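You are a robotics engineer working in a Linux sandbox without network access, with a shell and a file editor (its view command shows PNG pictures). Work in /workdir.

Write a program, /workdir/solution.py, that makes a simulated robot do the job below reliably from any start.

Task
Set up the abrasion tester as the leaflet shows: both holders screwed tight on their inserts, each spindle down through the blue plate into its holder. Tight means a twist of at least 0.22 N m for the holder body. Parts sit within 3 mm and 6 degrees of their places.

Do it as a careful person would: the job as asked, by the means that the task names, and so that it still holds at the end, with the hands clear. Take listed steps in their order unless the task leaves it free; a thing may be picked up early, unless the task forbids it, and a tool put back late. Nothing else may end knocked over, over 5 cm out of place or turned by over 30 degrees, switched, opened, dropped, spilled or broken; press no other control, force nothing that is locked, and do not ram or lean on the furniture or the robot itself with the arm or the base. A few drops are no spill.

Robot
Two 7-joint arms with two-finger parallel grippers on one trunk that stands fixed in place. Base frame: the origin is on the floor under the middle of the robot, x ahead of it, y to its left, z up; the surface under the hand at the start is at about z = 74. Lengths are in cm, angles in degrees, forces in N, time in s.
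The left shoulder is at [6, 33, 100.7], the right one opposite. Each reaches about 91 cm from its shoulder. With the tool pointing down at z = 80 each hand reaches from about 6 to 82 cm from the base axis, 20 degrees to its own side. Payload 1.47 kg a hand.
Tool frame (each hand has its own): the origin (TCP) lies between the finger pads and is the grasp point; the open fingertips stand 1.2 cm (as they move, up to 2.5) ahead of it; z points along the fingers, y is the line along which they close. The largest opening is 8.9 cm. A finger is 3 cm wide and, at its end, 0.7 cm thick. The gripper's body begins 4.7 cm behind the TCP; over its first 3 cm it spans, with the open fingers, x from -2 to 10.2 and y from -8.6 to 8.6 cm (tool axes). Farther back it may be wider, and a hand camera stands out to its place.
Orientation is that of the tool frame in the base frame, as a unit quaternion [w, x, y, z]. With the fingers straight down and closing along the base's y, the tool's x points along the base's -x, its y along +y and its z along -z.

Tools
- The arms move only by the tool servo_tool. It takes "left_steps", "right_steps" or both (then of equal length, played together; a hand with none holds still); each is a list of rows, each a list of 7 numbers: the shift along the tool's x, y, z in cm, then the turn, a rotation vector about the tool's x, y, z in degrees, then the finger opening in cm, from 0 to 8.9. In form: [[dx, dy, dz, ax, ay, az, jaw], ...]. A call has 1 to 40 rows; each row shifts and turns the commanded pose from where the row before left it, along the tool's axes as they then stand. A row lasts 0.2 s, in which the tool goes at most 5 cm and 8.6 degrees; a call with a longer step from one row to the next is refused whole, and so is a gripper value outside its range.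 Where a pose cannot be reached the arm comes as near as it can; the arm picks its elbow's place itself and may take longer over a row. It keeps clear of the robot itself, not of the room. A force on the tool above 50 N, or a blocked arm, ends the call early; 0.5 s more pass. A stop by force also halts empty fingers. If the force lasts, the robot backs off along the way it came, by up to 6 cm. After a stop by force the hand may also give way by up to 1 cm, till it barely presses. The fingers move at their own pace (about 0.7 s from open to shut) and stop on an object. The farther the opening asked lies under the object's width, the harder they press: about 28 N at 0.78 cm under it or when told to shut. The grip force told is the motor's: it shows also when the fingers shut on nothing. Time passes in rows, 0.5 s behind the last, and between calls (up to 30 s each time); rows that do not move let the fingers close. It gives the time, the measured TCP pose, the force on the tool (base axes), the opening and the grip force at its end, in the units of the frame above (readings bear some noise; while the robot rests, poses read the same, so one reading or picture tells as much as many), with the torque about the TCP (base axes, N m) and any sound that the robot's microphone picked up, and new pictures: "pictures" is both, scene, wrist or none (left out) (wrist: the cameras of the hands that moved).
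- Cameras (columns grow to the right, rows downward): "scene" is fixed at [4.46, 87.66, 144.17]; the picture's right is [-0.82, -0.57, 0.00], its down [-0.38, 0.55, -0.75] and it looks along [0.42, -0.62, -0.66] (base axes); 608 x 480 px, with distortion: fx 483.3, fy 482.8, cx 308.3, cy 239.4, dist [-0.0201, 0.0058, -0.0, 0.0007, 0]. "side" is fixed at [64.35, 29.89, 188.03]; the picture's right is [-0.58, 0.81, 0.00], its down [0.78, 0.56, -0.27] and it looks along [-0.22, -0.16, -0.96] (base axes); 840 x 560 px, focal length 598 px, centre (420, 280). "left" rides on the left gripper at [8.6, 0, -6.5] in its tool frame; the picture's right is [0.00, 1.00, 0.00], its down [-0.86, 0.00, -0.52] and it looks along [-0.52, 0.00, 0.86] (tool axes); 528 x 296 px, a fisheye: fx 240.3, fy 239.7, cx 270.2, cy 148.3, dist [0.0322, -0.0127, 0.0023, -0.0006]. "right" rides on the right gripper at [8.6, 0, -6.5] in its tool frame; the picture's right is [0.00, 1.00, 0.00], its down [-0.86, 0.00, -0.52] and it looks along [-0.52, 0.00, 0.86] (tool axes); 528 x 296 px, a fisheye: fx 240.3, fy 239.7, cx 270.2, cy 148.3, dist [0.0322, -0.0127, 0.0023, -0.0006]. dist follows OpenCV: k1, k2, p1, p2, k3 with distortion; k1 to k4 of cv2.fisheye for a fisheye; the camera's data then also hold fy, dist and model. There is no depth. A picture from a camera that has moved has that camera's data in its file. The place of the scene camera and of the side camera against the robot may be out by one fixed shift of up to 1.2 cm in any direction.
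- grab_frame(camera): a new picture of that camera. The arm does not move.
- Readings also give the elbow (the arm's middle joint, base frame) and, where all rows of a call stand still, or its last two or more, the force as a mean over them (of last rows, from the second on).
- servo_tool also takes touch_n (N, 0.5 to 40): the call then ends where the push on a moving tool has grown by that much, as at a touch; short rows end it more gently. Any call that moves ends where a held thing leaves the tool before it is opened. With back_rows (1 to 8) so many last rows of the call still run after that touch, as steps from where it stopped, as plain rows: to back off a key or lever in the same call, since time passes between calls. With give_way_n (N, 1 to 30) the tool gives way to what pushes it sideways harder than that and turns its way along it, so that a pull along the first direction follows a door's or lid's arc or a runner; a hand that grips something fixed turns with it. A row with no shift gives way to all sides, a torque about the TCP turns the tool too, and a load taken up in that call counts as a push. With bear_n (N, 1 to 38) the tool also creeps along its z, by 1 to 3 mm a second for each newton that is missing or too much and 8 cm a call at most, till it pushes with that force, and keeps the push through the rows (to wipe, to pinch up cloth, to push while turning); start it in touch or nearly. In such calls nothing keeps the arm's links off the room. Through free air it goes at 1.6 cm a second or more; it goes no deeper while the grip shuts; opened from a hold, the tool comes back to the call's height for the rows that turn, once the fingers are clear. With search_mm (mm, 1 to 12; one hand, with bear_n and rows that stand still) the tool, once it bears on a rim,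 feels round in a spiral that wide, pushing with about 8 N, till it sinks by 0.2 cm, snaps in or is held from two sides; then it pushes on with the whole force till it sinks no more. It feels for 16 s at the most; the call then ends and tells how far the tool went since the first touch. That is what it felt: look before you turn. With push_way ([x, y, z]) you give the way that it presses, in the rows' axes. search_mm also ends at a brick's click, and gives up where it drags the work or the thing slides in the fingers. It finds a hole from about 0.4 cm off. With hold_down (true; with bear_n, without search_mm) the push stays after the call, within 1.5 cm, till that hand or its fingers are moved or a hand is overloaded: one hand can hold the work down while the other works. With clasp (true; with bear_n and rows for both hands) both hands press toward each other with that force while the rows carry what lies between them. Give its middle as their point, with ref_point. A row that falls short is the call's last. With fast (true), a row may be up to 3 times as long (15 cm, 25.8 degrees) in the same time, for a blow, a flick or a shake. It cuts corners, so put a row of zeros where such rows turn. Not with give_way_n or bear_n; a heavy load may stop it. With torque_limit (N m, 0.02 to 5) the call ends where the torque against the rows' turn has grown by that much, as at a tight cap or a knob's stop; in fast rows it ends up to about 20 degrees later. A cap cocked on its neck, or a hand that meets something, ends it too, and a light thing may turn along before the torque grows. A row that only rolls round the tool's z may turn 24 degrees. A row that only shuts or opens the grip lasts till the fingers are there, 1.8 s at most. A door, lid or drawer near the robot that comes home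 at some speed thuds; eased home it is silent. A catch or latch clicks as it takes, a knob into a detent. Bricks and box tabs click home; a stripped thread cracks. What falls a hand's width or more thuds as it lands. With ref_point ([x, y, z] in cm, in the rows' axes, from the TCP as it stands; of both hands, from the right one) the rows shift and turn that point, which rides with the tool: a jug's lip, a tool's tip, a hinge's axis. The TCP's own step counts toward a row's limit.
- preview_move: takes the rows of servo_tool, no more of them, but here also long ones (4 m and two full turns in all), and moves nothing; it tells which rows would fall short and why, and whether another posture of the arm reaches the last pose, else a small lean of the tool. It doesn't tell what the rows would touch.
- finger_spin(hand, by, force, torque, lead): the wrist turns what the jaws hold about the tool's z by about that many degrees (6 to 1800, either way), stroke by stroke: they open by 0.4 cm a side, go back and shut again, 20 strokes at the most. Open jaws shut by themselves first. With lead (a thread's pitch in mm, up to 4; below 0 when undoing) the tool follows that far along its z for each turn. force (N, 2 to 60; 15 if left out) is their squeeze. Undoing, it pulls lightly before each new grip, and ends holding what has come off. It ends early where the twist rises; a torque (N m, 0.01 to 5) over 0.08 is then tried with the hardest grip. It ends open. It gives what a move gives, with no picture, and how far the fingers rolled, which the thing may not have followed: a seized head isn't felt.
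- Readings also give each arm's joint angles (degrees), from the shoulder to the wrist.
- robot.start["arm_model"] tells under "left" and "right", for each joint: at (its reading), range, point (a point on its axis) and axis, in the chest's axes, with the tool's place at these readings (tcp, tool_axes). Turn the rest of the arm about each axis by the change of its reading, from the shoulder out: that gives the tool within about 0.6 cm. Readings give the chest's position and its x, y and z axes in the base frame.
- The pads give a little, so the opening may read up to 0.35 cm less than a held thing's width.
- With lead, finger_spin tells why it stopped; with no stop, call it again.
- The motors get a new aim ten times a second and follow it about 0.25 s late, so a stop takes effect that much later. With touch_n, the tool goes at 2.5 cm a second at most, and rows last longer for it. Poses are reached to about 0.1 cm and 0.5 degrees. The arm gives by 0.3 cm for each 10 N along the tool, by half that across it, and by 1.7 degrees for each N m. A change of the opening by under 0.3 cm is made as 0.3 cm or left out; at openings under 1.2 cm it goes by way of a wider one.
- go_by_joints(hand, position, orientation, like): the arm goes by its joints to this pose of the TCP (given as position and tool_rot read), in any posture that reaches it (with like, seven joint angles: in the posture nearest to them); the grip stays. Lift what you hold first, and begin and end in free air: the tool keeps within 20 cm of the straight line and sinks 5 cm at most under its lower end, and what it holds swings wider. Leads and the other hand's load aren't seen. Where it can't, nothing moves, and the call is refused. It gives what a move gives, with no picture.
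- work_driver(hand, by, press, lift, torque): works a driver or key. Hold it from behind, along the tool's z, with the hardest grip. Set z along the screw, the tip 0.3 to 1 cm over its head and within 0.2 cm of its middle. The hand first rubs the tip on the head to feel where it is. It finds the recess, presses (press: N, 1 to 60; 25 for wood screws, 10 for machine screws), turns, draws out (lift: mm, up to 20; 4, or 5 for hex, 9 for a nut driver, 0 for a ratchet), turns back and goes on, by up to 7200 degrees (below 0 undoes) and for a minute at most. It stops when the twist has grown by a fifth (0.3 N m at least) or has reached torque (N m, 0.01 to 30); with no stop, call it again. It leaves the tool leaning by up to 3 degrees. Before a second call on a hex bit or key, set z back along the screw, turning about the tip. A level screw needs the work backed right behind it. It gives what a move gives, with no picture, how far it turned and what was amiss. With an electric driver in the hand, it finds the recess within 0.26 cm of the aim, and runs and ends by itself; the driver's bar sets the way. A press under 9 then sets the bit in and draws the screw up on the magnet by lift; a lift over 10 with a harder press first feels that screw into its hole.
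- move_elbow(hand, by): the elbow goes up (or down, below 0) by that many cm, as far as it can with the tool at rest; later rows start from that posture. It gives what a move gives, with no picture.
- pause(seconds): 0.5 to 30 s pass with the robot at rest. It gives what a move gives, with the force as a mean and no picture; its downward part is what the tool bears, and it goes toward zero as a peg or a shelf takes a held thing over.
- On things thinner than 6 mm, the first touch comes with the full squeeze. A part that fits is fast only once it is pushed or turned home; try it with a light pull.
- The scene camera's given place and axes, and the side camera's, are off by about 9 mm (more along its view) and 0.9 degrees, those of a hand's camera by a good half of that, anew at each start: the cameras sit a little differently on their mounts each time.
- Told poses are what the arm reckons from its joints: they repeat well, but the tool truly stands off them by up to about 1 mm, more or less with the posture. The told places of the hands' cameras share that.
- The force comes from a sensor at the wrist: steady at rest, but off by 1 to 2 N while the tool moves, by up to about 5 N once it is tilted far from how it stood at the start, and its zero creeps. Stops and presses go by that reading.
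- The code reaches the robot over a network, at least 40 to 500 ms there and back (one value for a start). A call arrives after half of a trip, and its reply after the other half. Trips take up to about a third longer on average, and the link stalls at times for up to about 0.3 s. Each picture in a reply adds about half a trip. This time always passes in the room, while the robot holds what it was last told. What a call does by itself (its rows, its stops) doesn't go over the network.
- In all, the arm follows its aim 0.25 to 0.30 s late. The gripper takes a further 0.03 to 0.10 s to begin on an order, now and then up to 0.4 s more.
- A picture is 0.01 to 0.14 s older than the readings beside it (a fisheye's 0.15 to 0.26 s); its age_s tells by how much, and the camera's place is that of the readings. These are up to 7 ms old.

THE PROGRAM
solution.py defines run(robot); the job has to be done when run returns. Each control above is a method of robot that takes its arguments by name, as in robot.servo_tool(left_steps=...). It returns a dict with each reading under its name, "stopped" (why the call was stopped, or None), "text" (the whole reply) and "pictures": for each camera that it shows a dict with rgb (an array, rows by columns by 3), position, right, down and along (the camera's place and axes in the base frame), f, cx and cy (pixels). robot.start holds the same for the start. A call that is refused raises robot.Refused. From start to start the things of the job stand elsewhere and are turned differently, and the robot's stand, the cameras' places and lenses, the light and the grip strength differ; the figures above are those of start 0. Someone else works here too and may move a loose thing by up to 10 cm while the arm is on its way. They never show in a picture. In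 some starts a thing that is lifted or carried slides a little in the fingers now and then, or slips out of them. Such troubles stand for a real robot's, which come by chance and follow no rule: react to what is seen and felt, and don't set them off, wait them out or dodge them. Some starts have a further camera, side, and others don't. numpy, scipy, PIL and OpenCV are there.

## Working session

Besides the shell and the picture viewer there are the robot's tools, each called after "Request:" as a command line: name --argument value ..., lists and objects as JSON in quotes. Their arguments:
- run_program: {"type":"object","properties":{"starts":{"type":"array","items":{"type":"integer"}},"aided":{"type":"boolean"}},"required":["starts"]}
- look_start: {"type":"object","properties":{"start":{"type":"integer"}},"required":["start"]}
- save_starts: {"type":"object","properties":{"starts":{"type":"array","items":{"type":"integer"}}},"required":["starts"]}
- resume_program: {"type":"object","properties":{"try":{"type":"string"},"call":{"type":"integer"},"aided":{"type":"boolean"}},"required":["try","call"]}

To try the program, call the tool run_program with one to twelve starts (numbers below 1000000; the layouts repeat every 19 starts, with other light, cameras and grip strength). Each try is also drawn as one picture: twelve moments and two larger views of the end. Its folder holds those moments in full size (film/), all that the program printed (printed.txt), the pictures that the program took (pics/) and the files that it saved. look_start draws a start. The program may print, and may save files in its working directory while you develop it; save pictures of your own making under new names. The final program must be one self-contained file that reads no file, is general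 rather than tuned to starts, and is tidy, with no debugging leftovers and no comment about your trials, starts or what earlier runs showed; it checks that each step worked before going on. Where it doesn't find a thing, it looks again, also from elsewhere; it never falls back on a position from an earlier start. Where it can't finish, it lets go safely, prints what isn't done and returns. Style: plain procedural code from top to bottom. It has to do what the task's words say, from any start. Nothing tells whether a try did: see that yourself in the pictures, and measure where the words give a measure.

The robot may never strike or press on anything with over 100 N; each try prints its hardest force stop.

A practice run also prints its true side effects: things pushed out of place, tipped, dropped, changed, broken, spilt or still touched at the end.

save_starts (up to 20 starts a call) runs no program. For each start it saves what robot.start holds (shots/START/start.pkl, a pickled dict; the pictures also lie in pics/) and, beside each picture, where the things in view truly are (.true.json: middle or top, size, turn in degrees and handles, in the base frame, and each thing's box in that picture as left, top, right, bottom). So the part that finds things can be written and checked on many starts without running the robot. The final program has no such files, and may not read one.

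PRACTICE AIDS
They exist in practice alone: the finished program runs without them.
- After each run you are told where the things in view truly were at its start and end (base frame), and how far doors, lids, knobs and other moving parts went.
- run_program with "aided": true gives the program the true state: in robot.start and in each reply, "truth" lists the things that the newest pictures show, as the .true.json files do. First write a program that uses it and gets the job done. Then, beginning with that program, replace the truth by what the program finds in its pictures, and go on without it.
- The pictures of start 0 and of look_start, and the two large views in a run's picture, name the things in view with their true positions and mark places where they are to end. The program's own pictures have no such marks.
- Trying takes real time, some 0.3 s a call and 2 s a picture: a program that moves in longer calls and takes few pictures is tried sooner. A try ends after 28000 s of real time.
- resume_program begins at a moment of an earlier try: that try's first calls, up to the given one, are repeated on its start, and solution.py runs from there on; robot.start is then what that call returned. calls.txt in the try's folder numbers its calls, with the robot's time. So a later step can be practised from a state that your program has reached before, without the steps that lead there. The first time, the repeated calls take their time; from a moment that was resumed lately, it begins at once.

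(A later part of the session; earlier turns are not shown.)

```bash
cd /workdir; for s in 73 81; do echo == $s; tail -8 runs/036_start$s/out.txt | cut -c1-250; tail -22 runs/036_start$s/log.txt | cut -c1-260; done
```

```text
== 73
215 437 ODD move_elbow None ['right hand out of reach, approached as far as the arm can: row 1']
215 437 move_elbow right [-21. -20. -26. 125.  -9.  73.   8.] [-21. -20. -26. 125.  -9.  73.   8.] 1.1s
216 439 go_by_joints right [-21. -20. -26. 125.  -9.  73.   8.] [-58. -18.   6. 126.   2.  72.  -2.] 1.7s
218 444 ODD move_elbow None ['left hand out of reach, approached as far as the arm can: row 1']
218 444 move_elbow left [ -2.   5.  32. 122.  -4.  54.  48.] [ -2.   5.  32. 122.  -4.  54.  48.] 1.1s
220 445   see look_at_holder base [ 0.05 -0.06  0.  ] sh 0.94  err [ 0.04 -0.17  0.  ] tilt 0/0
220 445   see look_at_holder body [-0.03 -0.09  0.  ] sh 0.91  err [ 0.05 -0.17  0.05] tilt 0/0
298 620 ODD servo_tool stopped in row 18 (left hand): the force on the tool passed its limit at 50 N (the readings are from after the stop); the commanded pose is now the measured one []
277 577 l move<settle<grip_neck 2 [ 0.09  0.    0.56 -0.11  0.23 -0.07] jaw 3.6 -> [47.04  9.64 84.08] [105.2  -0.1] F [ 0.8  0.  -0.6] T [0.01 0.1  0.  ] gap 3.6 [ -3  13  33 126 -10  44 142] 
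278 578 l grip_neck<run_down<screw_tight<finish_holder 3 [0. 0. 0. 0. 0. 0.] jaw 3.6 -> [47.04  9.64 84.1 ] [105.2  -0.1] F [ 0.8  0.  -0.5] T [0.02 0.11 0.01] gap 3.6 [ -3  13  33 126 -10  44 142] 
279 580 l set_jaw<grip_neck<run_down<screw_tight 4 [0. 0. 0. 0. 0. 0.] jaw 1.1 -> [47.04  9.63 84.17] [105.2  -0.2] F [ 0.2 -0.1  2. ] T [0.01 0.09 0.  ] gap 2.04 [ -3  13  33 126 -10  44 142] 
280 582 l nudge<push<run_down 4 [ 0.   -0.01  0.49 -0.06  0.12  0.  ] jaw 1.1 -> [47.12  9.57 84.17] [105.1   0.2] F [-2.9  1.5 12.1] T [ 0.01  0.14 -0.01] gap 2.04 [ -2  13  33 126 -10  44 142] 
281 583 l nudge<push<run_down 4 [ 0.09 -0.1   0.01  0.01 -0.08  0.  ] jaw 1.1 -> [47.12  9.57 84.17] [105.2   0.1] F [-0.6 -0.3 10.8] T [-0.01  0.14  0.  ] gap 2.04 [ -2  13  33 126 -10  44 142] 
282 585 l nudge<push<run_down 4 [ 0.03 -0.05  0.07  0.05 -0.03  0.  ] jaw 1.1 -> [47.11  9.58 84.17] [105.2  -0. ] F [ 1.  -0.8 11.4] T [-0.01  0.14  0.  ] gap 2.04 [ -2  13  33 126 -10  44 142] 
283 590 l nudge<run_down<screw_tight<finish_holder 21 [  0.    -0.     0.07   0.     0.   270.  ] jaw 1.1 -> [47.08  9.59 84.17] [-164.4   -0.3] F [ 0.9  1.2 13.6] T [ 0.02 -0.02  0.04] gap 2.04 [ -40   36   76  124  -44   55 -104] 
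284 591 l nudge<run_down<screw_tight<finish_holder 4 [-0.16 -0.13 -0.57  0.    0.    0.  ] jaw 1.1 -> [47.08  9.61 84.18] [-164.5   -0. ] F [ 1.5 -1.6  2.2] T [-0.04 -0.05 -0.02] gap 2.04 [ -40   36   76  123  -44   56 -104] 
285 593 l set_jaw<release_neck<run_down<screw_tight 4 [0. 0. 0. 0. 0. 0.] jaw 3.6 -> [47.07  9.63 84.07] [-164.5   -0. ] F [ 0.7 -0.1 -0.4] T [0.03 0.09 0.  ] gap 3.6 [ -40   36   76  123  -44   55 -104] 
286 595 l nudge<release_neck<run_down<screw_tight 4 [ 0.   0.  -0.5  0.   0.   0. ] jaw 3.6 -> [47.05  9.65 84.56] [-164.5   -0. ] F [ 0.6 -0.3 -0.5] T [0.07 0.09 0.  ] gap 3.6 [ -41   36   76  123  -43   56 -104] 
287 601 l move<grip_neck<tighten 26 [   0.02   -0.      0.06   -0.      0.   -184.83] jaw 3.6 -> [47.02  9.64 84.56] [19.9 -0.1] F [ 0.5 -0.3 -0.4] T [0.06 0.05 0.01] gap 3.6 [-13  14  44 126 -14  45  60] 
288 602 l move<settle<grip_neck 2 [ 0.03  0.03  0.56 -0.25  0.07 -0.42] jaw 3.6 -> [47.07  9.6  84.01] [20.3 -0. ] F [ 0.4  0.  -0.4] T [0.03 0.04 0.  ] gap 3.6 [-13  15  44 126 -15  44  61] 
289 603 l grip_neck<tighten<screw_tight 3 [0. 0. 0. 0. 0. 0.] jaw 3.6 -> [47.07  9.61 84.01] [20.4 -0. ] F [ 0.4  0.  -0.3] T [0.02 0.04 0.01] gap 3.6 [-13  15  44 126 -15  44  61] 
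290 605 l set_jaw<grip_neck<tighten 4 [0. 0. 0. 0. 0. 0.] jaw 1.1 -> [47.12  9.61 84.16] [20.3 -0. ] F [0.6 0.3 2.5] T [ 0.05  0.1  -0.04] gap 2.04 [-13  15  44 126 -15  44  60] 
291 606 l nudge<push<tighten 4 [-0.01 -0.01  0.5   0.06  0.01  0.  ] jaw 1.1 -> [47.14  9.59 84.16] [20.3  0.1] F [-2.9  1.4 12. ] T [0.08 0.2  0.  ] gap 2.04 [-13  15  44 126 -15  44  61] 
292 608 l nudge<push<tighten 4 [-0.09 -0.09  0.5   0.12 -0.04  0.  ] jaw 1.1 -> [47.16  9.57 84.16] [20.3  0.3] F [-4.4  2.9 21.5] T [0.17 0.3  0.01] gap 2.04 [-13  15  44 126 -15  44  61] 
293 610 l nudge<push<tighten 4 [-0.18 -0.2   0.5   0.09 -0.16  0.  ] jaw 1.1 -> [47.17  9.56 84.15] [20.3  0.6] F [-3.9  3.5 29.8] T [ 0.27  0.27 -0.01] gap 2.04 [-13  15  44 126 -15  44  61] 
294 611 l nudge<push<tighten 4 [-0.21 -0.27  0.5   0.17 -0.32  0.  ] jaw 1.1 -> [47.2   9.54 84.13] [20.3  0.8] F [-2.4  2.6 37.2] T [ 0.19  0.21 -0.01] gap 2.04 [-13  14  44 126 -15  43  61] 
295 613 l nudge<push<tighten 4 [-0.18 -0.24  0.33  0.31 -0.41  0.  ] jaw 1.1 -> [47.21  9.52 84.12] [20.2  0.8] F [ 0.9  0.1 40.5] T [ 0.12  0.07 -0.01] gap 2.04 [-15  15  46 126 -16  43  62] 
296 614 l nudge<push<tighten 4 [-0.09 -0.12  0.18  0.18 -0.37  0.  ] jaw 1.1 -> [47.21  9.53 84.12] [20.6  0.7] F [ 2.7 -1.6 43.1] T [ 0.17 -0.01 -0.05] gap 2.04 [-15  15  46 126 -16  44  62] 
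297 616 l nudge<push<tighten 4 [-0.02 -0.03  0.08  0.24 -0.36  0.  ] jaw 1.1 -> [47.21  9.54 84.12] [20.5  0.5] F [ 1.8 -1.  45.3] T [ 0.12  0.05 -0.02] gap 2.04 [-15  15  46 126 -16  44  62] 
298 620 l nudge<tighten<screw_tight 23 [ 0.  0.  0.  0.  0. 60.] jaw 1.1 -> [47.24  9.57 84.12] [-26.2   0.2] F [0.6 0.6 0.6] T [ 0.07  0.21 -0.01] gap 2.04 [-23  18  55 125 -21  45  19] stopped in row 18 (left hand): the force on the tool passed its limit 
== 81
217 411 MOVED pressing insert [52.6, 5.1, 80.0] [52.7, 5.3, 80.0] 0
217 411   see see_closely body [0.01 0.14 0.  ] sh 0.90 ev 0.76 err [-0.17  0.09  0.05] tilt 0/0
219 419 go_by_joints right [-23. -20. -24. 125.  -9.  74.   8.] [-58. -18.   6. 126.   2.  73.  -2.] 1.5s
221 425 ODD move_elbow None ['left hand out of reach, approached as far as the arm can: row 1']
221 425 move_elbow left [ -5.  21.  40. 105. -16.  60.  56.] [  8.  18.  25. 105.  -9.  59.  51.] 1.1s
223 426   see look_at_holder base [ 0.08 -0.09  0.  ] sh 0.67  err [ 0.05 -0.11  0.  ] tilt 0/0
223 426   see look_at_holder body [ 0.13 -0.13  0.  ] sh 0.89  err [-0.04 -0.04  0.05] tilt 0/0
314 605 ODD servo_tool stopped in row 10 (left hand): the force on the tool passed its limit at 50 N (the readings are from after the stop); the commanded pose is now the measured one []
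293 570 l nudge<run_down<screw_tight<finish_holder 4 [-0.26 -0.14 -0.92  0.    0.    0.  ] jaw 1.1 -> [52.65  4.88 84.18] [-165.9    0.7] F [ 0.3 -1.1  2.9] T [-0.07 -0.07  0.02] gap 2.04 [ -20   40   61  106  -40   59 -109] 
294 572 l set_jaw<release_neck<run_down<screw_tight 4 [0. 0. 0. 0. 0. 0.] jaw 3.6 -> [52.64  4.87 84.08] [-165.9    0.7] F [-0.2  0.1 -0.1] T [-0.02 -0.02  0.02] gap 3.59 [ -20   40   61  106  -40   59 -109] 
295 573 l nudge<release_neck<run_down<screw_tight 4 [ 0.01  0.   -0.5   0.    0.    0.  ] jaw 3.6 -> [52.67  4.95 84.54] [-165.9    0.7] F [-0.3 -0.1  0. ] T [ 0.02 -0.03  0.  ] gap 3.59 [ -20   40   61  106  -40   60 -109] 
296 579 l move<grip_neck<tighten 26 [   0.04    0.      0.04    1.28   -0.65 -184.81] jaw 3.6 -> [52.69  4.94 84.53] [18.6  0.1] F [-0.5  0.  -0.1] T [ 0.01 -0.06  0.02] gap 3.59 [  6  25  28 108 -15  51  60] 
297 580 l move<settle<grip_neck 2 [-0.03  0.05  0.53 -0.34 -0.06 -0.31] jaw 3.6 -> [52.64  4.84 84.05] [19.1  0.1] F [-0.1 -0.3  0. ] T [ 0.05 -0.01  0.02] gap 3.59 [  6  25  28 109 -15  49  61] 
298 582 l move<settle<grip_neck 2 [ 0.05 -0.04  0.05  0.36 -0.06  0.16] jaw 3.6 -> [52.71  4.91 84.01] [19.1 -0.1] F [-0.1 -0.5  1.4] T [-0.04 -0.02  0.01] gap 3.59 [  6  26  28 108 -16  50  61] 
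299 583 l move<settle<grip_neck 2 [-0.03  0.01  0.01 -0.36  0.06  0.16] jaw 3.6 -> [52.63  4.94 83.99] [19.1  0.5] F [ 0.  -0.3  2.8] T [-0.04 -0.02  0.01] gap 3.59 [  6  25  28 109 -16  49  61] 
300 584 l move<settle<grip_neck 2 [ 0.03  0.06 -0.01  0.08 -0.45  0.16] jaw 3.6 -> [52.69  4.93 84.  ] [18.6 -0.4] F [-1.3  0.5  3.1] T [0.01 0.01 0.03] gap 3.59 [  5  26  28 109 -15  50  60] 
301 585 l grip_neck<tighten<screw_tight 3 [0. 0. 0. 0. 0. 0.] jaw 3.6 -> [52.69  4.93 84.  ] [18.6 -0.4] F [-1.1  0.3  3.1] T [0.03 0.02 0.02] gap 3.59 [  5  26  28 108 -15  50  60] 
302 587 l set_jaw<grip_neck<tighten 4 [0. 0. 0. 0. 0. 0.] jaw 1.1 -> [52.74  4.94 84.18] [18.8 -0.3] F [-1.   0.9  6.4] T [0.06 0.07 0.01] gap 2.04 [  5  25  28 108 -15  50  60] 
303 588 l nudge<push<tighten 4 [-0.02 -0.    0.5   0.09  0.13  0.  ] jaw 1.1 -> [52.75  4.92 84.18] [18.9 -0.1] F [-3.3  4.  15. ] T [0.15 0.19 0.  ] gap 2.04 [  6  26  28 108 -15  50  60] 
304 590 l nudge<push<tighten 4 [-0.05 -0.1   0.5   0.05  0.07  0.  ] jaw 1.1 -> [52.77  4.89 84.18] [18.8 -0. ] F [-5.   4.6 22.6] T [0.2  0.29 0.  ] gap 2.04 [  6  26  28 108 -15  50  60] 
305 591 l nudge<push<tighten 4 [-0.13 -0.2   0.5   0.11  0.02  0.  ] jaw 1.1 -> [52.78  4.87 84.17] [18.8  0.5] F [-5.5  4.2 29.5] T [0.08 0.22 0.  ] gap 2.04 [  6  25  28 109 -16  49  60] 
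306 592 l nudge<push<tighten 4 [-0.18 -0.25  0.5   0.1  -0.27  0.  ] jaw 1.1 -> [52.78  4.87 84.16] [18.6  0.7] F [-1.8  1.1 34.4] T [0.14 0.16 0.01] gap 2.04 [  6  25  28 109 -16  48  60] 
307 594 l nudge<push<tighten 4 [-0.16 -0.19  0.5   0.23 -0.37  0.  ] jaw 1.1 -> [52.79  4.87 84.16] [18.6  0.7] F [-1.4  1.6 40.1] T [0.17 0.06 0.  ] gap 2.04 [  6  25  28 109 -16  49  60] 
308 595 l nudge<push<tighten 4 [-0.12 -0.17  0.36  0.29 -0.36  0.  ] jaw 1.1 -> [52.8   4.87 84.15] [18.6  0.7] F [-1.3  1.1 45.4] T [0.05 0.01 0.01] gap 2.04 [  6  25  28 109 -16  48  60] 
309 597 l nudge<push<tighten 4 [-0.07 -0.08  0.13  0.35 -0.35  0.  ] jaw 1.1 -> [52.82  4.86 84.15] [18.6  0.3] F [ 0.2  0.7 46.3] T [0.02 0.01 0.  ] gap 2.04 [  6  25  28 109 -15  49  60] 
310 598 l nudge<push<tighten 4 [-0.04 -0.05  0.08  0.2  -0.14  0.  ] jaw 1.1 -> [52.81  4.86 84.14] [18.6  0.3] F [ 1.  -0.6 47.3] T [0.02 0.03 0.01] gap 2.04 [  6  25  28 109 -15  49  60] 
311 600 l nudge<push<tighten 4 [-0.01  0.    0.04  0.25 -0.13  0.  ] jaw 1.1 -> [52.82  4.86 84.14] [18.6  0.1] F [ 1.  -0.5 47. ] T [-0.04 -0.04  0.01] gap 2.04 [  6  26  28 108 -15  49  60] 
312 601 l nudge<push<tighten 4 [-0.02 -0.01  0.05  0.18 -0.03  0.  ] jaw 1.1 -> [52.81  4.87 84.14] [18.6  0.1] F [ 2.1 -1.  48.2] T [0.01 0.01 0.  ] gap 2.04 [  6  25  28 108 -15  49  60] 
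313 603 l nudge<push<tighten 4 [ 0.02  0.03  0.    0.18 -0.03  0.  ] jaw 1.1 -> [52.81  4.85 84.13] [18.8  0.1] F [ 0.1  0.2 48.7] T [-0.05  0.01  0.01] gap 2.04 [  6  26  28 108 -16  50  60] 
314 605 l nudge<tighten<screw_tight 23 [ 0.  0.  0.  0.  0. 60.] jaw 1.1 -> [52.85  4.86 84.17] [-3.4 -0. ] F [-1.4  0.9  4.4] T [0.   0.08 0.03] gap 2.04 [  1  27  33 108 -19  51  40] stopped in row 10 (left hand): the force on the tool passed its limit 
```

```bash
cd /workdir && for s in 72 74 75 76 77 78 79 80 82 83; do echo == $s; grep -E "TROUBLE|GIVEUP|ODD|found|search|MOVED|ASIDE|go_by|missing \[.+\]" runs/036_start$s/out.txt | cut -c1-230 | head -40; done
```

```text
== 72
2 9 ODD move_elbow None ['left hand out of reach, approached as far as the arm can: row 1']
3 11 go_by_joints left [-13. -22. -32. 125. -12.  74.  11.] [-58. -18.   6. 126.   2.  73.  -2.] 1.8s
7 22 ODD move_elbow None ['right hand out of reach, approached as far as the arm can: row 1']
10 27 ODD move_elbow None ['right hand out of reach, approached as far as the arm can: row 1']
13 32 ODD move_elbow None ['right hand out of reach, approached as far as the arm can: row 1']
16 39 ODD move_elbow None ['right hand out of reach, approached as far as the arm can: row 1']
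17 41 go_by_joints right [-10. -24. -35. 125. -14.  75.  12.] [-58. -18.   6. 126.   2.  73.  -2.] 1.9s
21 49 ODD move_elbow None ['left hand out of reach, approached as far as the arm can: row 1']
24 54 ODD move_elbow None ['left hand out of reach, approached as far as the arm can: row 1']
29 74 ODD move_elbow None ['left hand out of reach, approached as far as the arm can: row 1']
32 78 ODD move_elbow None ['left hand out of reach, approached as far as the arm can: row 1']
35 83 ODD move_elbow None ['left hand out of reach, approached as far as the arm can: row 1']
43 101 ODD move_elbow None ['left hand out of reach, approached as far as the arm can: row 1']
49 120 ODD move_elbow None ['right hand out of reach, approached as far as the arm can: row 1']
52 124 ODD move_elbow None ['right hand out of reach, approached as far as the arm can: row 1']
55 130 ODD move_elbow None ['right hand out of reach, approached as far as the arm can: row 1']
58 136 ODD move_elbow None ['right hand out of reach, approached as far as the arm can: row 1']
61 139 ODD move_elbow None ['right hand out of reach, approached as far as the arm can: row 1']
65 150 ODD move_elbow None ['right hand out of reach, approached as far as the arm can: row 1']
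68 155 ODD move_elbow None ['right hand out of reach, approached as far as the arm can: row 1']
71 184 ODD move_elbow None ['right hand out of reach, approached as far as the arm can: row 1']
72 188 go_by_joints right [-176.   27.  134.  124.  -20.   76.   18.] [-58. -18.   6. 126.   2.  73.  -2.] 3.7s
113 264 ODD move_elbow None ['left hand out of reach, approached as far as the arm can: row 1']
115 271 ODD move_elbow None ['right hand out of reach, approached as far as the arm can: row 1']
117 273 TROUBLE the cup is not where it was
120 284 ODD move_elbow None ['right hand out of reach, approached as far as the arm can: row 1']
121 288 go_by_joints right [-175.   29.  134.  125.  -21.   77.   19.] [-58. -18.   6. 126.   2.  73.  -1.] 3.7s
123 296 ODD move_elbow None ['right hand out of reach, approached as far as the arm can: row 1']
126 302 ODD move_elbow None ['right hand out of reach, approached as far as the arm can: row 1']
129 308 ODD move_elbow None ['right hand out of reach, approached as far as the arm can: row 1']
132 313 ODD move_elbow None ['right hand out of reach, approached as far as the arm can: row 1']
133 313  search [24.8 10. ] [31.16 10.42 74.  ] ev 0.77 err [-0.05  0.02 -0.  ] tilt 1/0
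133 313 found cup [31.15 10.42 74.  ] slant 0
135 328 ODD move_elbow None ['right hand out of reach, approached as far as the arm can: row 1']
136 330 go_by_joints right [-18. -21. -28. 125. -10.  74.  10.] [-58. -18.   6. 125.   2.  73.  -2.] 1.7s
138 337 ODD move_elbow None ['right hand out of reach, approached as far as the arm can: row 1']
148 354 ODD move_elbow None ['right hand out of reach, approached as far as the arm can: row 1']
157 374 ODD move_elbow None ['right hand out of reach, approached as far as the arm can: row 1']
159 380 ODD move_elbow None ['left hand out of reach, approached as far as the arm can: row 1']
211 473 ODD move_elbow None ['right hand out of reach, approached as far as the arm can: row 1']
== 74
11 30 ODD move_elbow None ['right hand out of reach, approached as far as the arm can: row 1']
12 32 go_by_joints right [-12. -22. -33. 125. -12.  74.  11.] [-58. -18.   6. 126.   2.  73.  -2.] 1.7s
22 61 ODD move_elbow None ['left hand out of reach, approached as far as the arm can: row 1']
25 64 ODD move_elbow None ['left hand out of reach, approached as far as the arm can: row 1']
28 69 ODD move_elbow None ['left hand out of reach, approached as far as the arm can: row 1']
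31 74 ODD move_elbow None ['left hand out of reach, approached as far as the arm can: row 1']
42 103 ODD move_elbow None ['right hand out of reach, approached as far as the arm can: row 1']
45 106 ODD move_elbow None ['right hand out of reach, approached as far as the arm can: row 1']
48 111 ODD move_elbow None ['right hand out of reach, approached as far as the arm can: row 1']
51 116 ODD move_elbow None ['right hand out of reach, approached as far as the arm can: row 1']
59 131 ODD move_elbow None ['right hand out of reach, approached as far as the arm can: row 1']
62 159 ODD move_elbow None ['right hand out of reach, approached as far as the arm can: row 1']
71 177 ODD move_elbow None ['left hand out of reach, approached as far as the arm can: row 1']
92 207 ODD move_elbow None ['left hand out of reach, approached as far as the arm can: row 1']
102 224 ODD move_elbow None ['left hand out of reach, approached as far as the arm can: row 1']
122 255 ODD move_elbow None ['left hand out of reach, approached as far as the arm can: row 1']
202 383 ODD move_elbow None ['right hand out of reach, approached as far as the arm can: row 1']
203 385 go_by_joints right [-16. -22. -30. 126. -12.  74.  10.] [-57. -18.   5. 126.   2.  73.  -2.] 1.6s
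205 390 ODD move_elbow None ['left hand out of reach, approached as far as the arm can: row 1']
311 589 ODD move_elbow None ['left hand out of reach, approached as far as the arm can: row 1']
315 599 ODD move_elbow None ['right hand out of reach, approached as far as the arm can: row 1']
327 619 ODD move_elbow None ['right hand out of reach, approached as far as the arm can: row 1']
336 636 ODD move_elbow None ['right hand out of reach, approached as far as the arm can: row 1']
338 641 ODD move_elbow None ['left hand out of reach, approached as far as the arm can: row 1']
433 826 MOVED specimen cup [45.5, 20.9, 79.5] [45.4, 21.1, 79.5] 0
435 833 ODD move_elbow None ['left hand out of reach, approached as far as the arm can: row 1']
486 918 MOVED spindle [63.7, -21.3, 79.4] [64.1, -21.1, 79.4] 0
486 918 MOVED spindle [63.7, -25.9, 79.4] [64.0, -25.7, 79.4] 0
494 934 ODD move_elbow None ['right hand out of reach, approached as far as the arm can: row 1']
496 936 go_by_joints right [-20. -21. -27. 125. -10.  74.   9.] [-58. -18.   6. 126.   2.  73.  -2.] 1.6s
521 985 ODD move_elbow None ['right hand out of reach, approached as far as the arm can: row 1']
533 1003 ODD move_elbow None ['right hand out of reach, approached as far as the arm can: row 1']
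556 1040 ODD move_elbow None ['right hand out of reach, approached as far as the arm can: row 1']
585 1095 ODD move_elbow None ['right hand out of reach, approached as far as the arm can: row 1']
586 1096 go_by_joints right [-14. -22. -32. 125. -12.  74.  11.] [-58. -18.   6. 126.   2.  72.  -2.] 1.6s
603 1134 go_by_joints left [-26. -20. -22. 125.  -8.  73.   6.] [-57. -18.   5. 126.   2.  72.  -2.] 1.4s
== 75
2 9 ODD move_elbow None ['left hand out of reach, approached as far as the arm can: row 1']
6 20 ODD move_elbow None ['right hand out of reach, approached as far as the arm can: row 1']
9 25 ODD move_elbow None ['right hand out of reach, approached as far as the arm can: row 1']
14 35 ODD move_elbow None ['right hand out of reach, approached as far as the arm can: row 1']
24 64 ODD move_elbow None ['left hand out of reach, approached as far as the arm can: row 1']
27 68 ODD move_elbow None ['left hand out of reach, approached as far as the arm can: row 1']
30 73 ODD move_elbow None ['left hand out of reach, approached as far as the arm can: row 1']
33 78 ODD move_elbow None ['left hand out of reach, approached as far as the arm can: row 1']
43 102 go_by_joints left [-26. -20. -22. 126.  -8.  74.   7.] [-57. -18.   5. 125.   2.  73.  -2.] 1.5s
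45 110 ODD move_elbow None ['right hand out of reach, approached as far as the arm can: row 1']
50 118 ODD move_elbow None ['right hand out of reach, approached as far as the arm can: row 1']
53 123 ODD move_elbow None ['right hand out of reach, approached as far as the arm can: row 1']
61 139 ODD move_elbow None ['right hand out of reach, approached as far as the arm can: row 1']
64 168 ODD move_elbow None ['right hand out of reach, approached as far as the arm can: row 1']
65 170 go_by_joints right [-18. -21. -28. 126. -10.  73.  10.] [-58. -18.   6. 125.   2.  73.  -1.] 1.7s
95 219 ODD move_elbow None ['left hand out of reach, approached as far as the arm can: row 1']
108 239 ODD move_elbow None ['left hand out of reach, approached as far as the arm can: row 1']
115 248 ODD servo_tool stopped in row 5 (left hand): the held thing left the tool; the commanded pose is now the measured one []
115 248 TROUBLE the cup slipped out
118 257 ODD move_elbow None ['left hand out of reach, approached as far as the arm can: row 1']
119 257 MOVED specimen cup [47.1, 5.8, 74.7] [46.9, 5.7, 74.7] 0
121 262 ODD move_elbow None ['left hand out of reach, approached as far as the arm can: row 1']
124 267 ODD move_elbow None ['left hand out of reach, approached as far as the arm can: row 1']
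127 272 ODD move_elbow None ['left hand out of reach, approached as far as the arm can: row 1']
128 272  search [46.8  5.8] [46.75  5.74 73.9 ] ev 0.80 err [-0.15  0.04 -0.1 ] tilt 0/0
128 272 found cup [46.75  5.74 74.  ] slant 0
130 290 ODD move_elbow None ['left hand out of reach, approached as far as the arm can: row 1']
142 307 ODD move_elbow None ['left hand out of reach, approached as far as the arm can: row 1']
152 323 ODD move_elbow None ['left hand out of reach, approached as far as the arm can: row 1']
170 359 ODD move_elbow None ['right hand out of reach, approached as far as the arm can: row 1']
178 374 ODD move_elbow None ['right hand out of reach, approached as far as the arm can: row 1']
188 394 ODD move_elbow None ['right hand out of reach, approached as far as the arm can: row 1']
189 395 go_by_joints right [-19. -20. -28. 125. -10.  74.   9.] [-58. -18.   6. 125.   2.  73.  -2.] 1.7s
210 433 ODD move_elbow None ['left hand out of reach, approached as far as the arm can: row 1']
349 693 MOVED specimen cup [48.7, 35.4, 79.5] [48.7, 35.6, 79.5] 0
349 693 MOVED pressing insert [48.7, 35.4, 80.0] [48.7, 35.6, 80.0] 0
351 700 go_by_joints left [-25. -20. -23. 125.  -8.  74.   7.] [-58. -18.   5. 126.   2.  73.  -2.] 1.5s
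353 705 ODD move_elbow None ['right hand out of reach, approached as far as the arm can: row 1']
364 724 ODD move_elbow None ['right hand out of reach, approached as far as the arm can: row 1']
374 743 ODD move_elbow None ['right hand out of reach, approached as far as the arm can: row 1']
== 76
11 32 ODD move_elbow None ['right hand out of reach, approached as far as the arm can: row 1']
21 61 ODD move_elbow None ['left hand out of reach, approached as far as the arm can: row 1']
24 65 ODD move_elbow None ['left hand out of reach, approached as far as the arm can: row 1']
27 70 ODD move_elbow None ['left hand out of reach, approached as far as the arm can: row 1']
37 90 ODD move_elbow None ['left hand out of reach, approached as far as the arm can: row 1']
41 105 ODD move_elbow None ['right hand out of reach, approached as far as the arm can: row 1']
44 109 ODD move_elbow None ['right hand out of reach, approached as far as the arm can: row 1']
47 114 ODD move_elbow None ['right hand out of reach, approached as far as the arm can: row 1']
50 119 ODD move_elbow None ['right hand out of reach, approached as far as the arm can: row 1']
53 122 ODD move_elbow None ['right hand out of reach, approached as far as the arm can: row 1']
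57 132 ODD move_elbow None ['right hand out of reach, approached as far as the arm can: row 1']
62 164 ODD move_elbow None ['right hand out of reach, approached as far as the arm can: row 1']
64 168 ODD move_elbow None ['left hand out of reach, approached as far as the arm can: row 1']
76 186 ODD move_elbow None ['left hand out of reach, approached as far as the arm can: row 1']
96 219 ODD move_elbow None ['left hand out of reach, approached as far as the arm can: row 1']
108 238 ODD move_elbow None ['left hand out of reach, approached as far as the arm can: row 1']
308 603 ODD move_elbow None ['left hand out of reach, approached as far as the arm can: row 1']
309 605 go_by_joints left [-20. -21. -27. 126.  -9.  73.   8.] [-58. -18.   6. 126.   2.  72.  -2.] 1.6s
332 648 ODD move_elbow None ['right hand out of reach, approached as far as the arm can: row 1']
333 649 go_by_joints right [-25. -20. -23. 125.  -8.  73.   7.] [-57. -18.   5. 126.   2.  73.  -2.] 1.5s
335 654 ODD move_elbow None ['left hand out of reach, approached as far as the arm can: row 1']
458 888 ODD move_elbow None ['left hand out of reach, approached as far as the arm can: row 1']
459 888 MOVED specimen cup [47.0, 19.9, 79.5] [46.7, 19.9, 79.5] 0
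459 888 MOVED pressing insert [47.0, 19.9, 80.0] [46.7, 19.8, 80.0] 0
461 897 ODD move_elbow None ['left hand out of reach, approached as far as the arm can: row 1']
462 900 go_by_joints left [-170.   31.  131.  125.  -24.   78.   21.] [-58. -18.   5. 126.   2.  73.  -2.] 3.5s
479 940 ODD move_elbow None ['right hand out of reach, approached as far as the arm can: row 1']
481 946 ODD move_elbow None ['left hand out of reach, approached as far as the arm can: row 1']
543 1053 go_by_joints left [-23. -20. -24. 126.  -9.  73.   8.] [-58. -18.   6. 125.   2.  73.  -2.] 1.5s
564 1099 ODD move_elbow None ['right hand out of reach, approached as far as the arm can: row 1']
565 1100 go_by_joints right [-23. -20. -24. 126.  -9.  74.   8.] [-57. -18.   5. 125.   2.  73.  -2.] 1.5s
567 1108 ODD move_elbow None ['left hand out of reach, approached as far as the arm can: row 1']
629 1218 go_by_joints left [-23. -21. -24. 125.  -9.  74.   8.] [-58. -18.   5. 126.   2.  73.  -2.] 1.6s
== 77
2 9 go_by_joints left [-25. -20. -23. 126.  -8.  73.   7.] [-58. -18.   6. 126.   2.  73.  -2.] 1.5s
12 32 ODD move_elbow None ['right hand out of reach, approached as far as the arm can: row 1']
13 34 go_by_joints right [-13. -22. -33. 125. -12.  74.  11.] [-57. -18.   5. 126.   2.  72.  -2.] 1.7s
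17 41 ODD move_elbow None ['left hand out of reach, approached as far as the arm can: row 1']
20 46 ODD move_elbow None ['left hand out of reach, approached as far as the arm can: row 1']
25 64 ODD move_elbow None ['left hand out of reach, approached as far as the arm can: row 1']
28 68 ODD move_elbow None ['left hand out of reach, approached as far as the arm can: row 1']
38 88 ODD move_elbow None ['left hand out of reach, approached as far as the arm can: row 1']
41 92 ODD move_elbow None ['left hand out of reach, approached as far as the arm can: row 1']
44 101 go_by_joints left [-78. -20.  24. 125.   8.  74.  -7.] [-58. -18.   6. 126.   2.  73.  -2.] 1.3s
< truncated lines 165-234 >
...as the arm can: row 1']
370 747 ODD move_elbow None ['left hand out of reach, approached as far as the arm can: row 1']
== 79
2 9 go_by_joints left [-28. -20. -20. 126.  -7.  73.   6.] [-58. -18.   5. 126.   2.  73.  -2.] 1.4s
4 18 ODD move_elbow None ['right hand out of reach, approached as far as the arm can: row 1']
5 20 go_by_joints right [-16. -22. -31. 126. -12.  74.  10.] [-58. -18.   6. 126.   2.  73.  -2.] 1.7s
9 27 ODD move_elbow None ['right hand out of reach, approached as far as the arm can: row 1']
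12 32 ODD move_elbow None ['right hand out of reach, approached as far as the arm can: row 1']
15 36 ODD move_elbow None ['right hand out of reach, approached as far as the arm can: row 1']
18 42 ODD move_elbow None ['right hand out of reach, approached as far as the arm can: row 1']
19 44 go_by_joints right [-12. -22. -33. 125. -12.  74.  11.] [-57. -18.   5. 126.   2.  73.  -2.] 1.6s
23 51 ODD move_elbow None ['left hand out of reach, approached as far as the arm can: row 1']
26 56 ODD move_elbow None ['left hand out of reach, approached as far as the arm can: row 1']
31 76 ODD move_elbow None ['left hand out of reach, approached as far as the arm can: row 1']
34 79 ODD move_elbow None ['left hand out of reach, approached as far as the arm can: row 1']
37 84 ODD move_elbow None ['left hand out of reach, approached as far as the arm can: row 1']
45 100 ODD move_elbow None ['left hand out of reach, approached as far as the arm can: row 1']
48 104 ODD move_elbow None ['left hand out of reach, approached as far as the arm can: row 1']
52 119 ODD move_elbow None ['right hand out of reach, approached as far as the arm can: row 1']
55 123 ODD move_elbow None ['right hand out of reach, approached as far as the arm can: row 1']
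58 128 ODD move_elbow None ['right hand out of reach, approached as far as the arm can: row 1']
61 133 ODD move_elbow None ['right hand out of reach, approached as far as the arm can: row 1']
69 148 ODD move_elbow None ['right hand out of reach, approached as far as the arm can: row 1']
72 175 ODD move_elbow None ['right hand out of reach, approached as far as the arm can: row 1']
73 177 go_by_joints right [-17. -22. -29. 126. -11.  74.  10.] [-58. -18.   5. 126.   2.  73.  -2.] 1.6s
106 229 ODD move_elbow None ['left hand out of reach, approached as far as the arm can: row 1']
134 273 ODD move_elbow None ['left hand out of reach, approached as far as the arm can: row 1']
135 274 go_by_joints left [-12. -23. -34. 125. -13.  74.  12.] [-58. -18.   6. 126.   2.  73.  -1.] 1.7s
137 280 ODD move_elbow None ['right hand out of reach, approached as far as the arm can: row 1']
157 309 TROUBLE the insert is not where it was
160 316 MOVED pressing insert [57.7, -27.1, 75.0] [58.8, -27.1, 74.9] 0
166 328  search [ 51.  -27.5] [ 58.78 -27.19  73.93] ev 0.81 err [-0.   -0.09 -0.02] tilt 1/0
166 328 found insert [ 58.8  -27.19  74.  ] slant 0
168 343 ODD move_elbow None ['right hand out of reach, approached as far as the arm can: row 1']
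177 358 ODD move_elbow None ['right hand out of reach, approached as far as the arm can: row 1']
186 374 ODD move_elbow None ['right hand out of reach, approached as far as the arm can: row 1']
187 375 go_by_joints right [-19. -20. -27. 125. -10.  74.   9.] [-57. -18.   5. 126.   2.  73.  -2.] 1.5s
189 382 ODD move_elbow None ['left hand out of reach, approached as far as the arm can: row 1']
200 398 ODD move_elbow None ['left hand out of reach, approached as far as the arm can: row 1']
213 420 ODD move_elbow None ['right hand out of reach, approached as far as the arm can: row 1']
225 438 ODD move_elbow None ['right hand out of reach, approached as far as the arm can: row 1']
234 455 ODD move_elbow None ['right hand out of reach, approached as far as the arm can: row 1']
235 457 go_by_joints right [-19. -20. -28. 125. -10.  73.   8.] [-58. -18.   6. 126.   2.  73.  -2.] 1.6s
== 80
9 28 ODD move_elbow None ['right hand out of reach, approached as far as the arm can: row 1']
12 36 ODD move_elbow None ['right hand out of reach, approached as far as the arm can: row 1']
13 38 go_by_joints right [ -8. -23. -37. 125. -14.  74.  13.] [-58. -18.   6. 126.   2.  73.  -1.] 2.2s
23 70 ODD move_elbow None ['left hand out of reach, approached as far as the arm can: row 1']
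26 75 ODD move_elbow None ['left hand out of reach, approached as far as the arm can: row 1']
29 81 ODD move_elbow None ['left hand out of reach, approached as far as the arm can: row 1']
42 119 ODD move_elbow None ['right hand out of reach, approached as far as the arm can: row 1']
45 124 ODD move_elbow None ['right hand out of reach, approached as far as the arm can: row 1']
48 130 ODD move_elbow None ['right hand out of reach, approached as far as the arm can: row 1']
51 136 ODD move_elbow None ['right hand out of reach, approached as far as the arm can: row 1']
54 140 ODD move_elbow None ['right hand out of reach, approached as far as the arm can: row 1']
58 152 ODD move_elbow None ['right hand out of reach, approached as far as the arm can: row 1']
61 158 ODD move_elbow None ['right hand out of reach, approached as far as the arm can: row 1']
64 187 ODD move_elbow None ['right hand out of reach, approached as far as the arm can: row 1']
65 191 go_by_joints right [-172.   31.  132.  125.  -23.   78.   20.] [-58. -18.   6. 126.   2.  73.  -2.] 3.9s
78 218 ODD move_elbow None ['left hand out of reach, approached as far as the arm can: row 1']
99 256 ODD move_elbow None ['left hand out of reach, approached as far as the arm can: row 1']
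111 279 ODD move_elbow None ['left hand out of reach, approached as far as the arm can: row 1']
134 325 ODD move_elbow None ['right hand out of reach, approached as far as the arm can: row 1']
136 328 TROUBLE the cup is not where it was
145 351 ODD move_elbow None ['right hand out of reach, approached as far as the arm can: row 1']
146 351  search [ 42.  -26.8] [ 37.29 -29.34  73.92] ev 0.78 err [ 0.    0.08 -0.08] tilt 1/0
146 351 found cup [ 37.3  -29.32  74.  ] slant 0
148 364 ODD move_elbow None ['right hand out of reach, approached as far as the arm can: row 1']
150 372 ODD move_elbow None ['left hand out of reach, approached as far as the arm can: row 1']
170 411 ODD move_elbow None ['left hand out of reach, approached as far as the arm can: row 1']
207 484 go_by_joints left [-23. -21. -25. 126.  -9.  73.   8.] [-58. -18.   5. 126.   2.  73.  -2.] 1.9s
228 524 MOVED specimen cup [51.0, 14.2, 79.5] [51.2, 14.3, 79.5] 0
228 524 MOVED pressing insert [51.0, 14.2, 80.0] [51.2, 14.3, 80.0] 0
230 534 ODD move_elbow None ['right hand out of reach, approached as far as the arm can: row 1']
231 536 go_by_joints right [-20. -21. -27. 125. -10.  74.   9.] [-57. -18.   5. 126.   2.  72.  -2.] 1.9s
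233 542 ODD move_elbow None ['left hand out of reach, approached as far as the arm can: row 1']
335 772 ODD move_elbow None ['left hand out of reach, approached as far as the arm can: row 1']
336 772 MOVED specimen cup [51.2, 14.3, 79.5] [50.9, 14.1, 79.5] 0
336 772 MOVED pressing insert [51.2, 14.3, 80.0] [50.9, 14.1, 80.0] 0
339 786 ODD move_elbow None ['right hand out of reach, approached as far as the arm can: row 1']
347 804 ODD move_elbow None ['right hand out of reach, approached as far as the arm can: row 1']
395 879 TROUBLE the body does not go into its place
403 901 MOVED holder body [50.7, 29.7, 85.9] [40.6, -8.3, 75.6] 0
409 916  search [40.5 -8.4] [40.55 -8.29 73.93] ev 0.82 err [-0.04  0.02 -0.02] tilt 0/0
== 82
2 9 ODD move_elbow None ['left hand out of reach, approached as far as the arm can: row 1']
3 11 go_by_joints left [-18. -21. -29. 125. -10.  74.   9.] [-58. -18.   6. 126.   2.  72.  -2.] 1.7s
13 34 ODD move_elbow None ['right hand out of reach, approached as far as the arm can: row 1']
14 36 go_by_joints right [-12. -22. -33. 125. -12.  74.  11.] [-58. -18.   6. 126.   2.  73.  -1.] 1.8s
18 44 ODD move_elbow None ['left hand out of reach, approached as far as the arm can: row 1']
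21 49 ODD move_elbow None ['left hand out of reach, approached as far as the arm can: row 1']
26 68 ODD move_elbow None ['left hand out of reach, approached as far as the arm can: row 1']
29 72 ODD move_elbow None ['left hand out of reach, approached as far as the arm can: row 1']
32 78 ODD move_elbow None ['left hand out of reach, approached as far as the arm can: row 1']
35 83 ODD move_elbow None ['left hand out of reach, approached as far as the arm can: row 1']
41 95 ODD move_elbow None ['left hand out of reach, approached as far as the arm can: row 1']
44 100 ODD move_elbow None ['left hand out of reach, approached as far as the arm can: row 1']
47 110 ODD move_elbow None ['left hand out of reach, approached as far as the arm can: row 1']
49 117 ODD move_elbow None ['right hand out of reach, approached as far as the arm can: row 1']
52 121 ODD move_elbow None ['right hand out of reach, approached as far as the arm can: row 1']
55 126 ODD move_elbow None ['right hand out of reach, approached as far as the arm can: row 1']
58 131 ODD move_elbow None ['right hand out of reach, approached as far as the arm can: row 1']
61 134 ODD move_elbow None ['right hand out of reach, approached as far as the arm can: row 1']
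65 145 ODD move_elbow None ['right hand out of reach, approached as far as the arm can: row 1']
68 150 ODD move_elbow None ['right hand out of reach, approached as far as the arm can: row 1']
71 178 ODD move_elbow None ['right hand out of reach, approached as far as the arm can: row 1']
72 181 go_by_joints right [-170.   31.  131.  124.  -24.   78.   22.] [-58. -18.   6. 125.   2.  73.  -2.] 3.4s
84 204 ODD move_elbow None ['left hand out of reach, approached as far as the arm can: row 1']
113 252 ODD move_elbow None ['left hand out of reach, approached as far as the arm can: row 1']
123 267 ODD move_elbow None ['left hand out of reach, approached as far as the arm can: row 1']
133 282 ODD move_elbow None ['left hand out of reach, approached as far as the arm can: row 1']
135 283 TROUBLE the cup is not where it was
138 292 ODD move_elbow None ['left hand out of reach, approached as far as the arm can: row 1']
141 297 ODD move_elbow None ['left hand out of reach, approached as far as the arm can: row 1']
144 302 ODD move_elbow None ['left hand out of reach, approached as far as the arm can: row 1']
147 307 ODD move_elbow None ['left hand out of reach, approached as far as the arm can: row 1']
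148 307  search [41.8  1.2] [47.8  -2.06 74.  ] ev 0.79 err [-0.1  -0.06 -0.  ] tilt 0/0
148 307 found cup [47.8  -2.06 74.  ] slant 0
150 320 ODD move_elbow None ['left hand out of reach, approached as far as the arm can: row 1']
173 360 go_by_joints left [-24. -20. -24. 126.  -8.  73.   7.] [-57. -18.   5. 126.   2.  73.  -2.] 1.5s
175 365 ODD move_elbow None ['right hand out of reach, approached as far as the arm can: row 1']
186 383 ODD move_elbow None ['right hand out of reach, approached as far as the arm can: row 1']
198 404 ODD move_elbow None ['right hand out of reach, approached as far as the arm can: row 1']
200 407 go_by_joints right [-20. -20. -27. 125.  -9.  74.   8.] [-58. -18.   6. 126.   2.  73.  -2.] 1.6s
202 414 ODD move_elbow None ['left hand out of reach, approached as far as the arm can: row 1']
== 83
11 32 ODD move_elbow None ['right hand out of reach, approached as far as the arm can: row 1']
12 34 go_by_joints right [-10. -24. -35. 126. -14.  74.  12.] [-57. -18.   5. 126.   2.  72.  -1.] 1.9s
22 66 ODD move_elbow None ['left hand out of reach, approached as far as the arm can: row 1']
25 70 ODD move_elbow None ['left hand out of reach, approached as far as the arm can: row 1']
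28 75 ODD move_elbow None ['left hand out of reach, approached as far as the arm can: row 1']
31 80 ODD move_elbow None ['left hand out of reach, approached as far as the arm can: row 1']
34 84 ODD move_elbow None ['left hand out of reach, approached as far as the arm can: row 1']
38 94 ODD move_elbow None ['left hand out of reach, approached as far as the arm can: row 1']
41 99 ODD move_elbow None ['left hand out of reach, approached as far as the arm can: row 1']
45 115 ODD move_elbow None ['right hand out of reach, approached as far as the arm can: row 1']
48 119 ODD move_elbow None ['right hand out of reach, approached as far as the arm can: row 1']
51 124 ODD move_elbow None ['right hand out of reach, approached as far as the arm can: row 1']
54 130 ODD move_elbow None ['right hand out of reach, approached as far as the arm can: row 1']
57 134 ODD move_elbow None ['right hand out of reach, approached as far as the arm can: row 1']
65 175 ODD move_elbow None ['right hand out of reach, approached as far as the arm can: row 1']
66 176 go_by_joints right [-21. -21. -26. 125. -10.  74.   8.] [-57. -18.   5. 126.   2.  72.  -2.] 1.6s
77 197 ODD move_elbow None ['left hand out of reach, approached as far as the arm can: row 1']
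89 216 ODD move_elbow None ['left hand out of reach, approached as far as the arm can: row 1']
96 228 ODD servo_tool stopped in row 7 (left hand): the held thing left the tool; the commanded pose is now the measured one []
96 228 TROUBLE the ring slipped out
100 237 ODD move_elbow None ['left hand out of reach, approached as far as the arm can: row 1']
101 237 MOVED clamp ring [43.5, 35.5, 74.7] [47.2, 30.6, 74.7] 0
103 243 ODD move_elbow None ['left hand out of reach, approached as far as the arm can: row 1']
106 248 ODD move_elbow None ['left hand out of reach, approached as far as the arm can: row 1']
109 252  search [49.9 24.9] [47.22 30.6  73.97] ev 0.82 err [ 0.02 -0.   -0.03] tilt 0/0
109 252 found ring [47.22 30.6  74.  ] slant 0
111 266 ODD move_elbow None ['left hand out of reach, approached as far as the arm can: row 1']
120 282 ODD move_elbow None ['left hand out of reach, approached as far as the arm can: row 1']
134 310 ODD move_elbow None ['right hand out of reach, approached as far as the arm can: row 1']
146 330 ODD move_elbow None ['right hand out of reach, approached as far as the arm can: row 1']
159 354 ODD move_elbow None ['right hand out of reach, approached as far as the arm can: row 1']
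160 355 go_by_joints right [-19. -21. -28. 125. -10.  74.   9.] [-58. -18.   6. 126.   2.  73.  -1.] 1.8s
162 362 ODD move_elbow None ['left hand out of reach, approached as far as the arm can: row 1']
196 424 ODD move_elbow None ['right hand out of reach, approached as far as the arm can: row 1']
232 491 ODD move_elbow None ['right hand out of reach, approached as far as the arm can: row 1']
242 504 MOVED pressing insert [41.4, 14.8, 80.0] [41.6, 15.0, 80.0] 0
244 513 ODD move_elbow None ['right hand out of reach, approached as far as the arm can: row 1']
246 518 ODD move_elbow None ['left hand out of reach, approached as far as the arm can: row 1']
362 752 ODD move_elbow None ['left hand out of reach, approached as far as the arm can: row 1']
363 752 MOVED specimen cup [41.6, 14.9, 79.5] [41.5, 14.7, 79.5] 0
```

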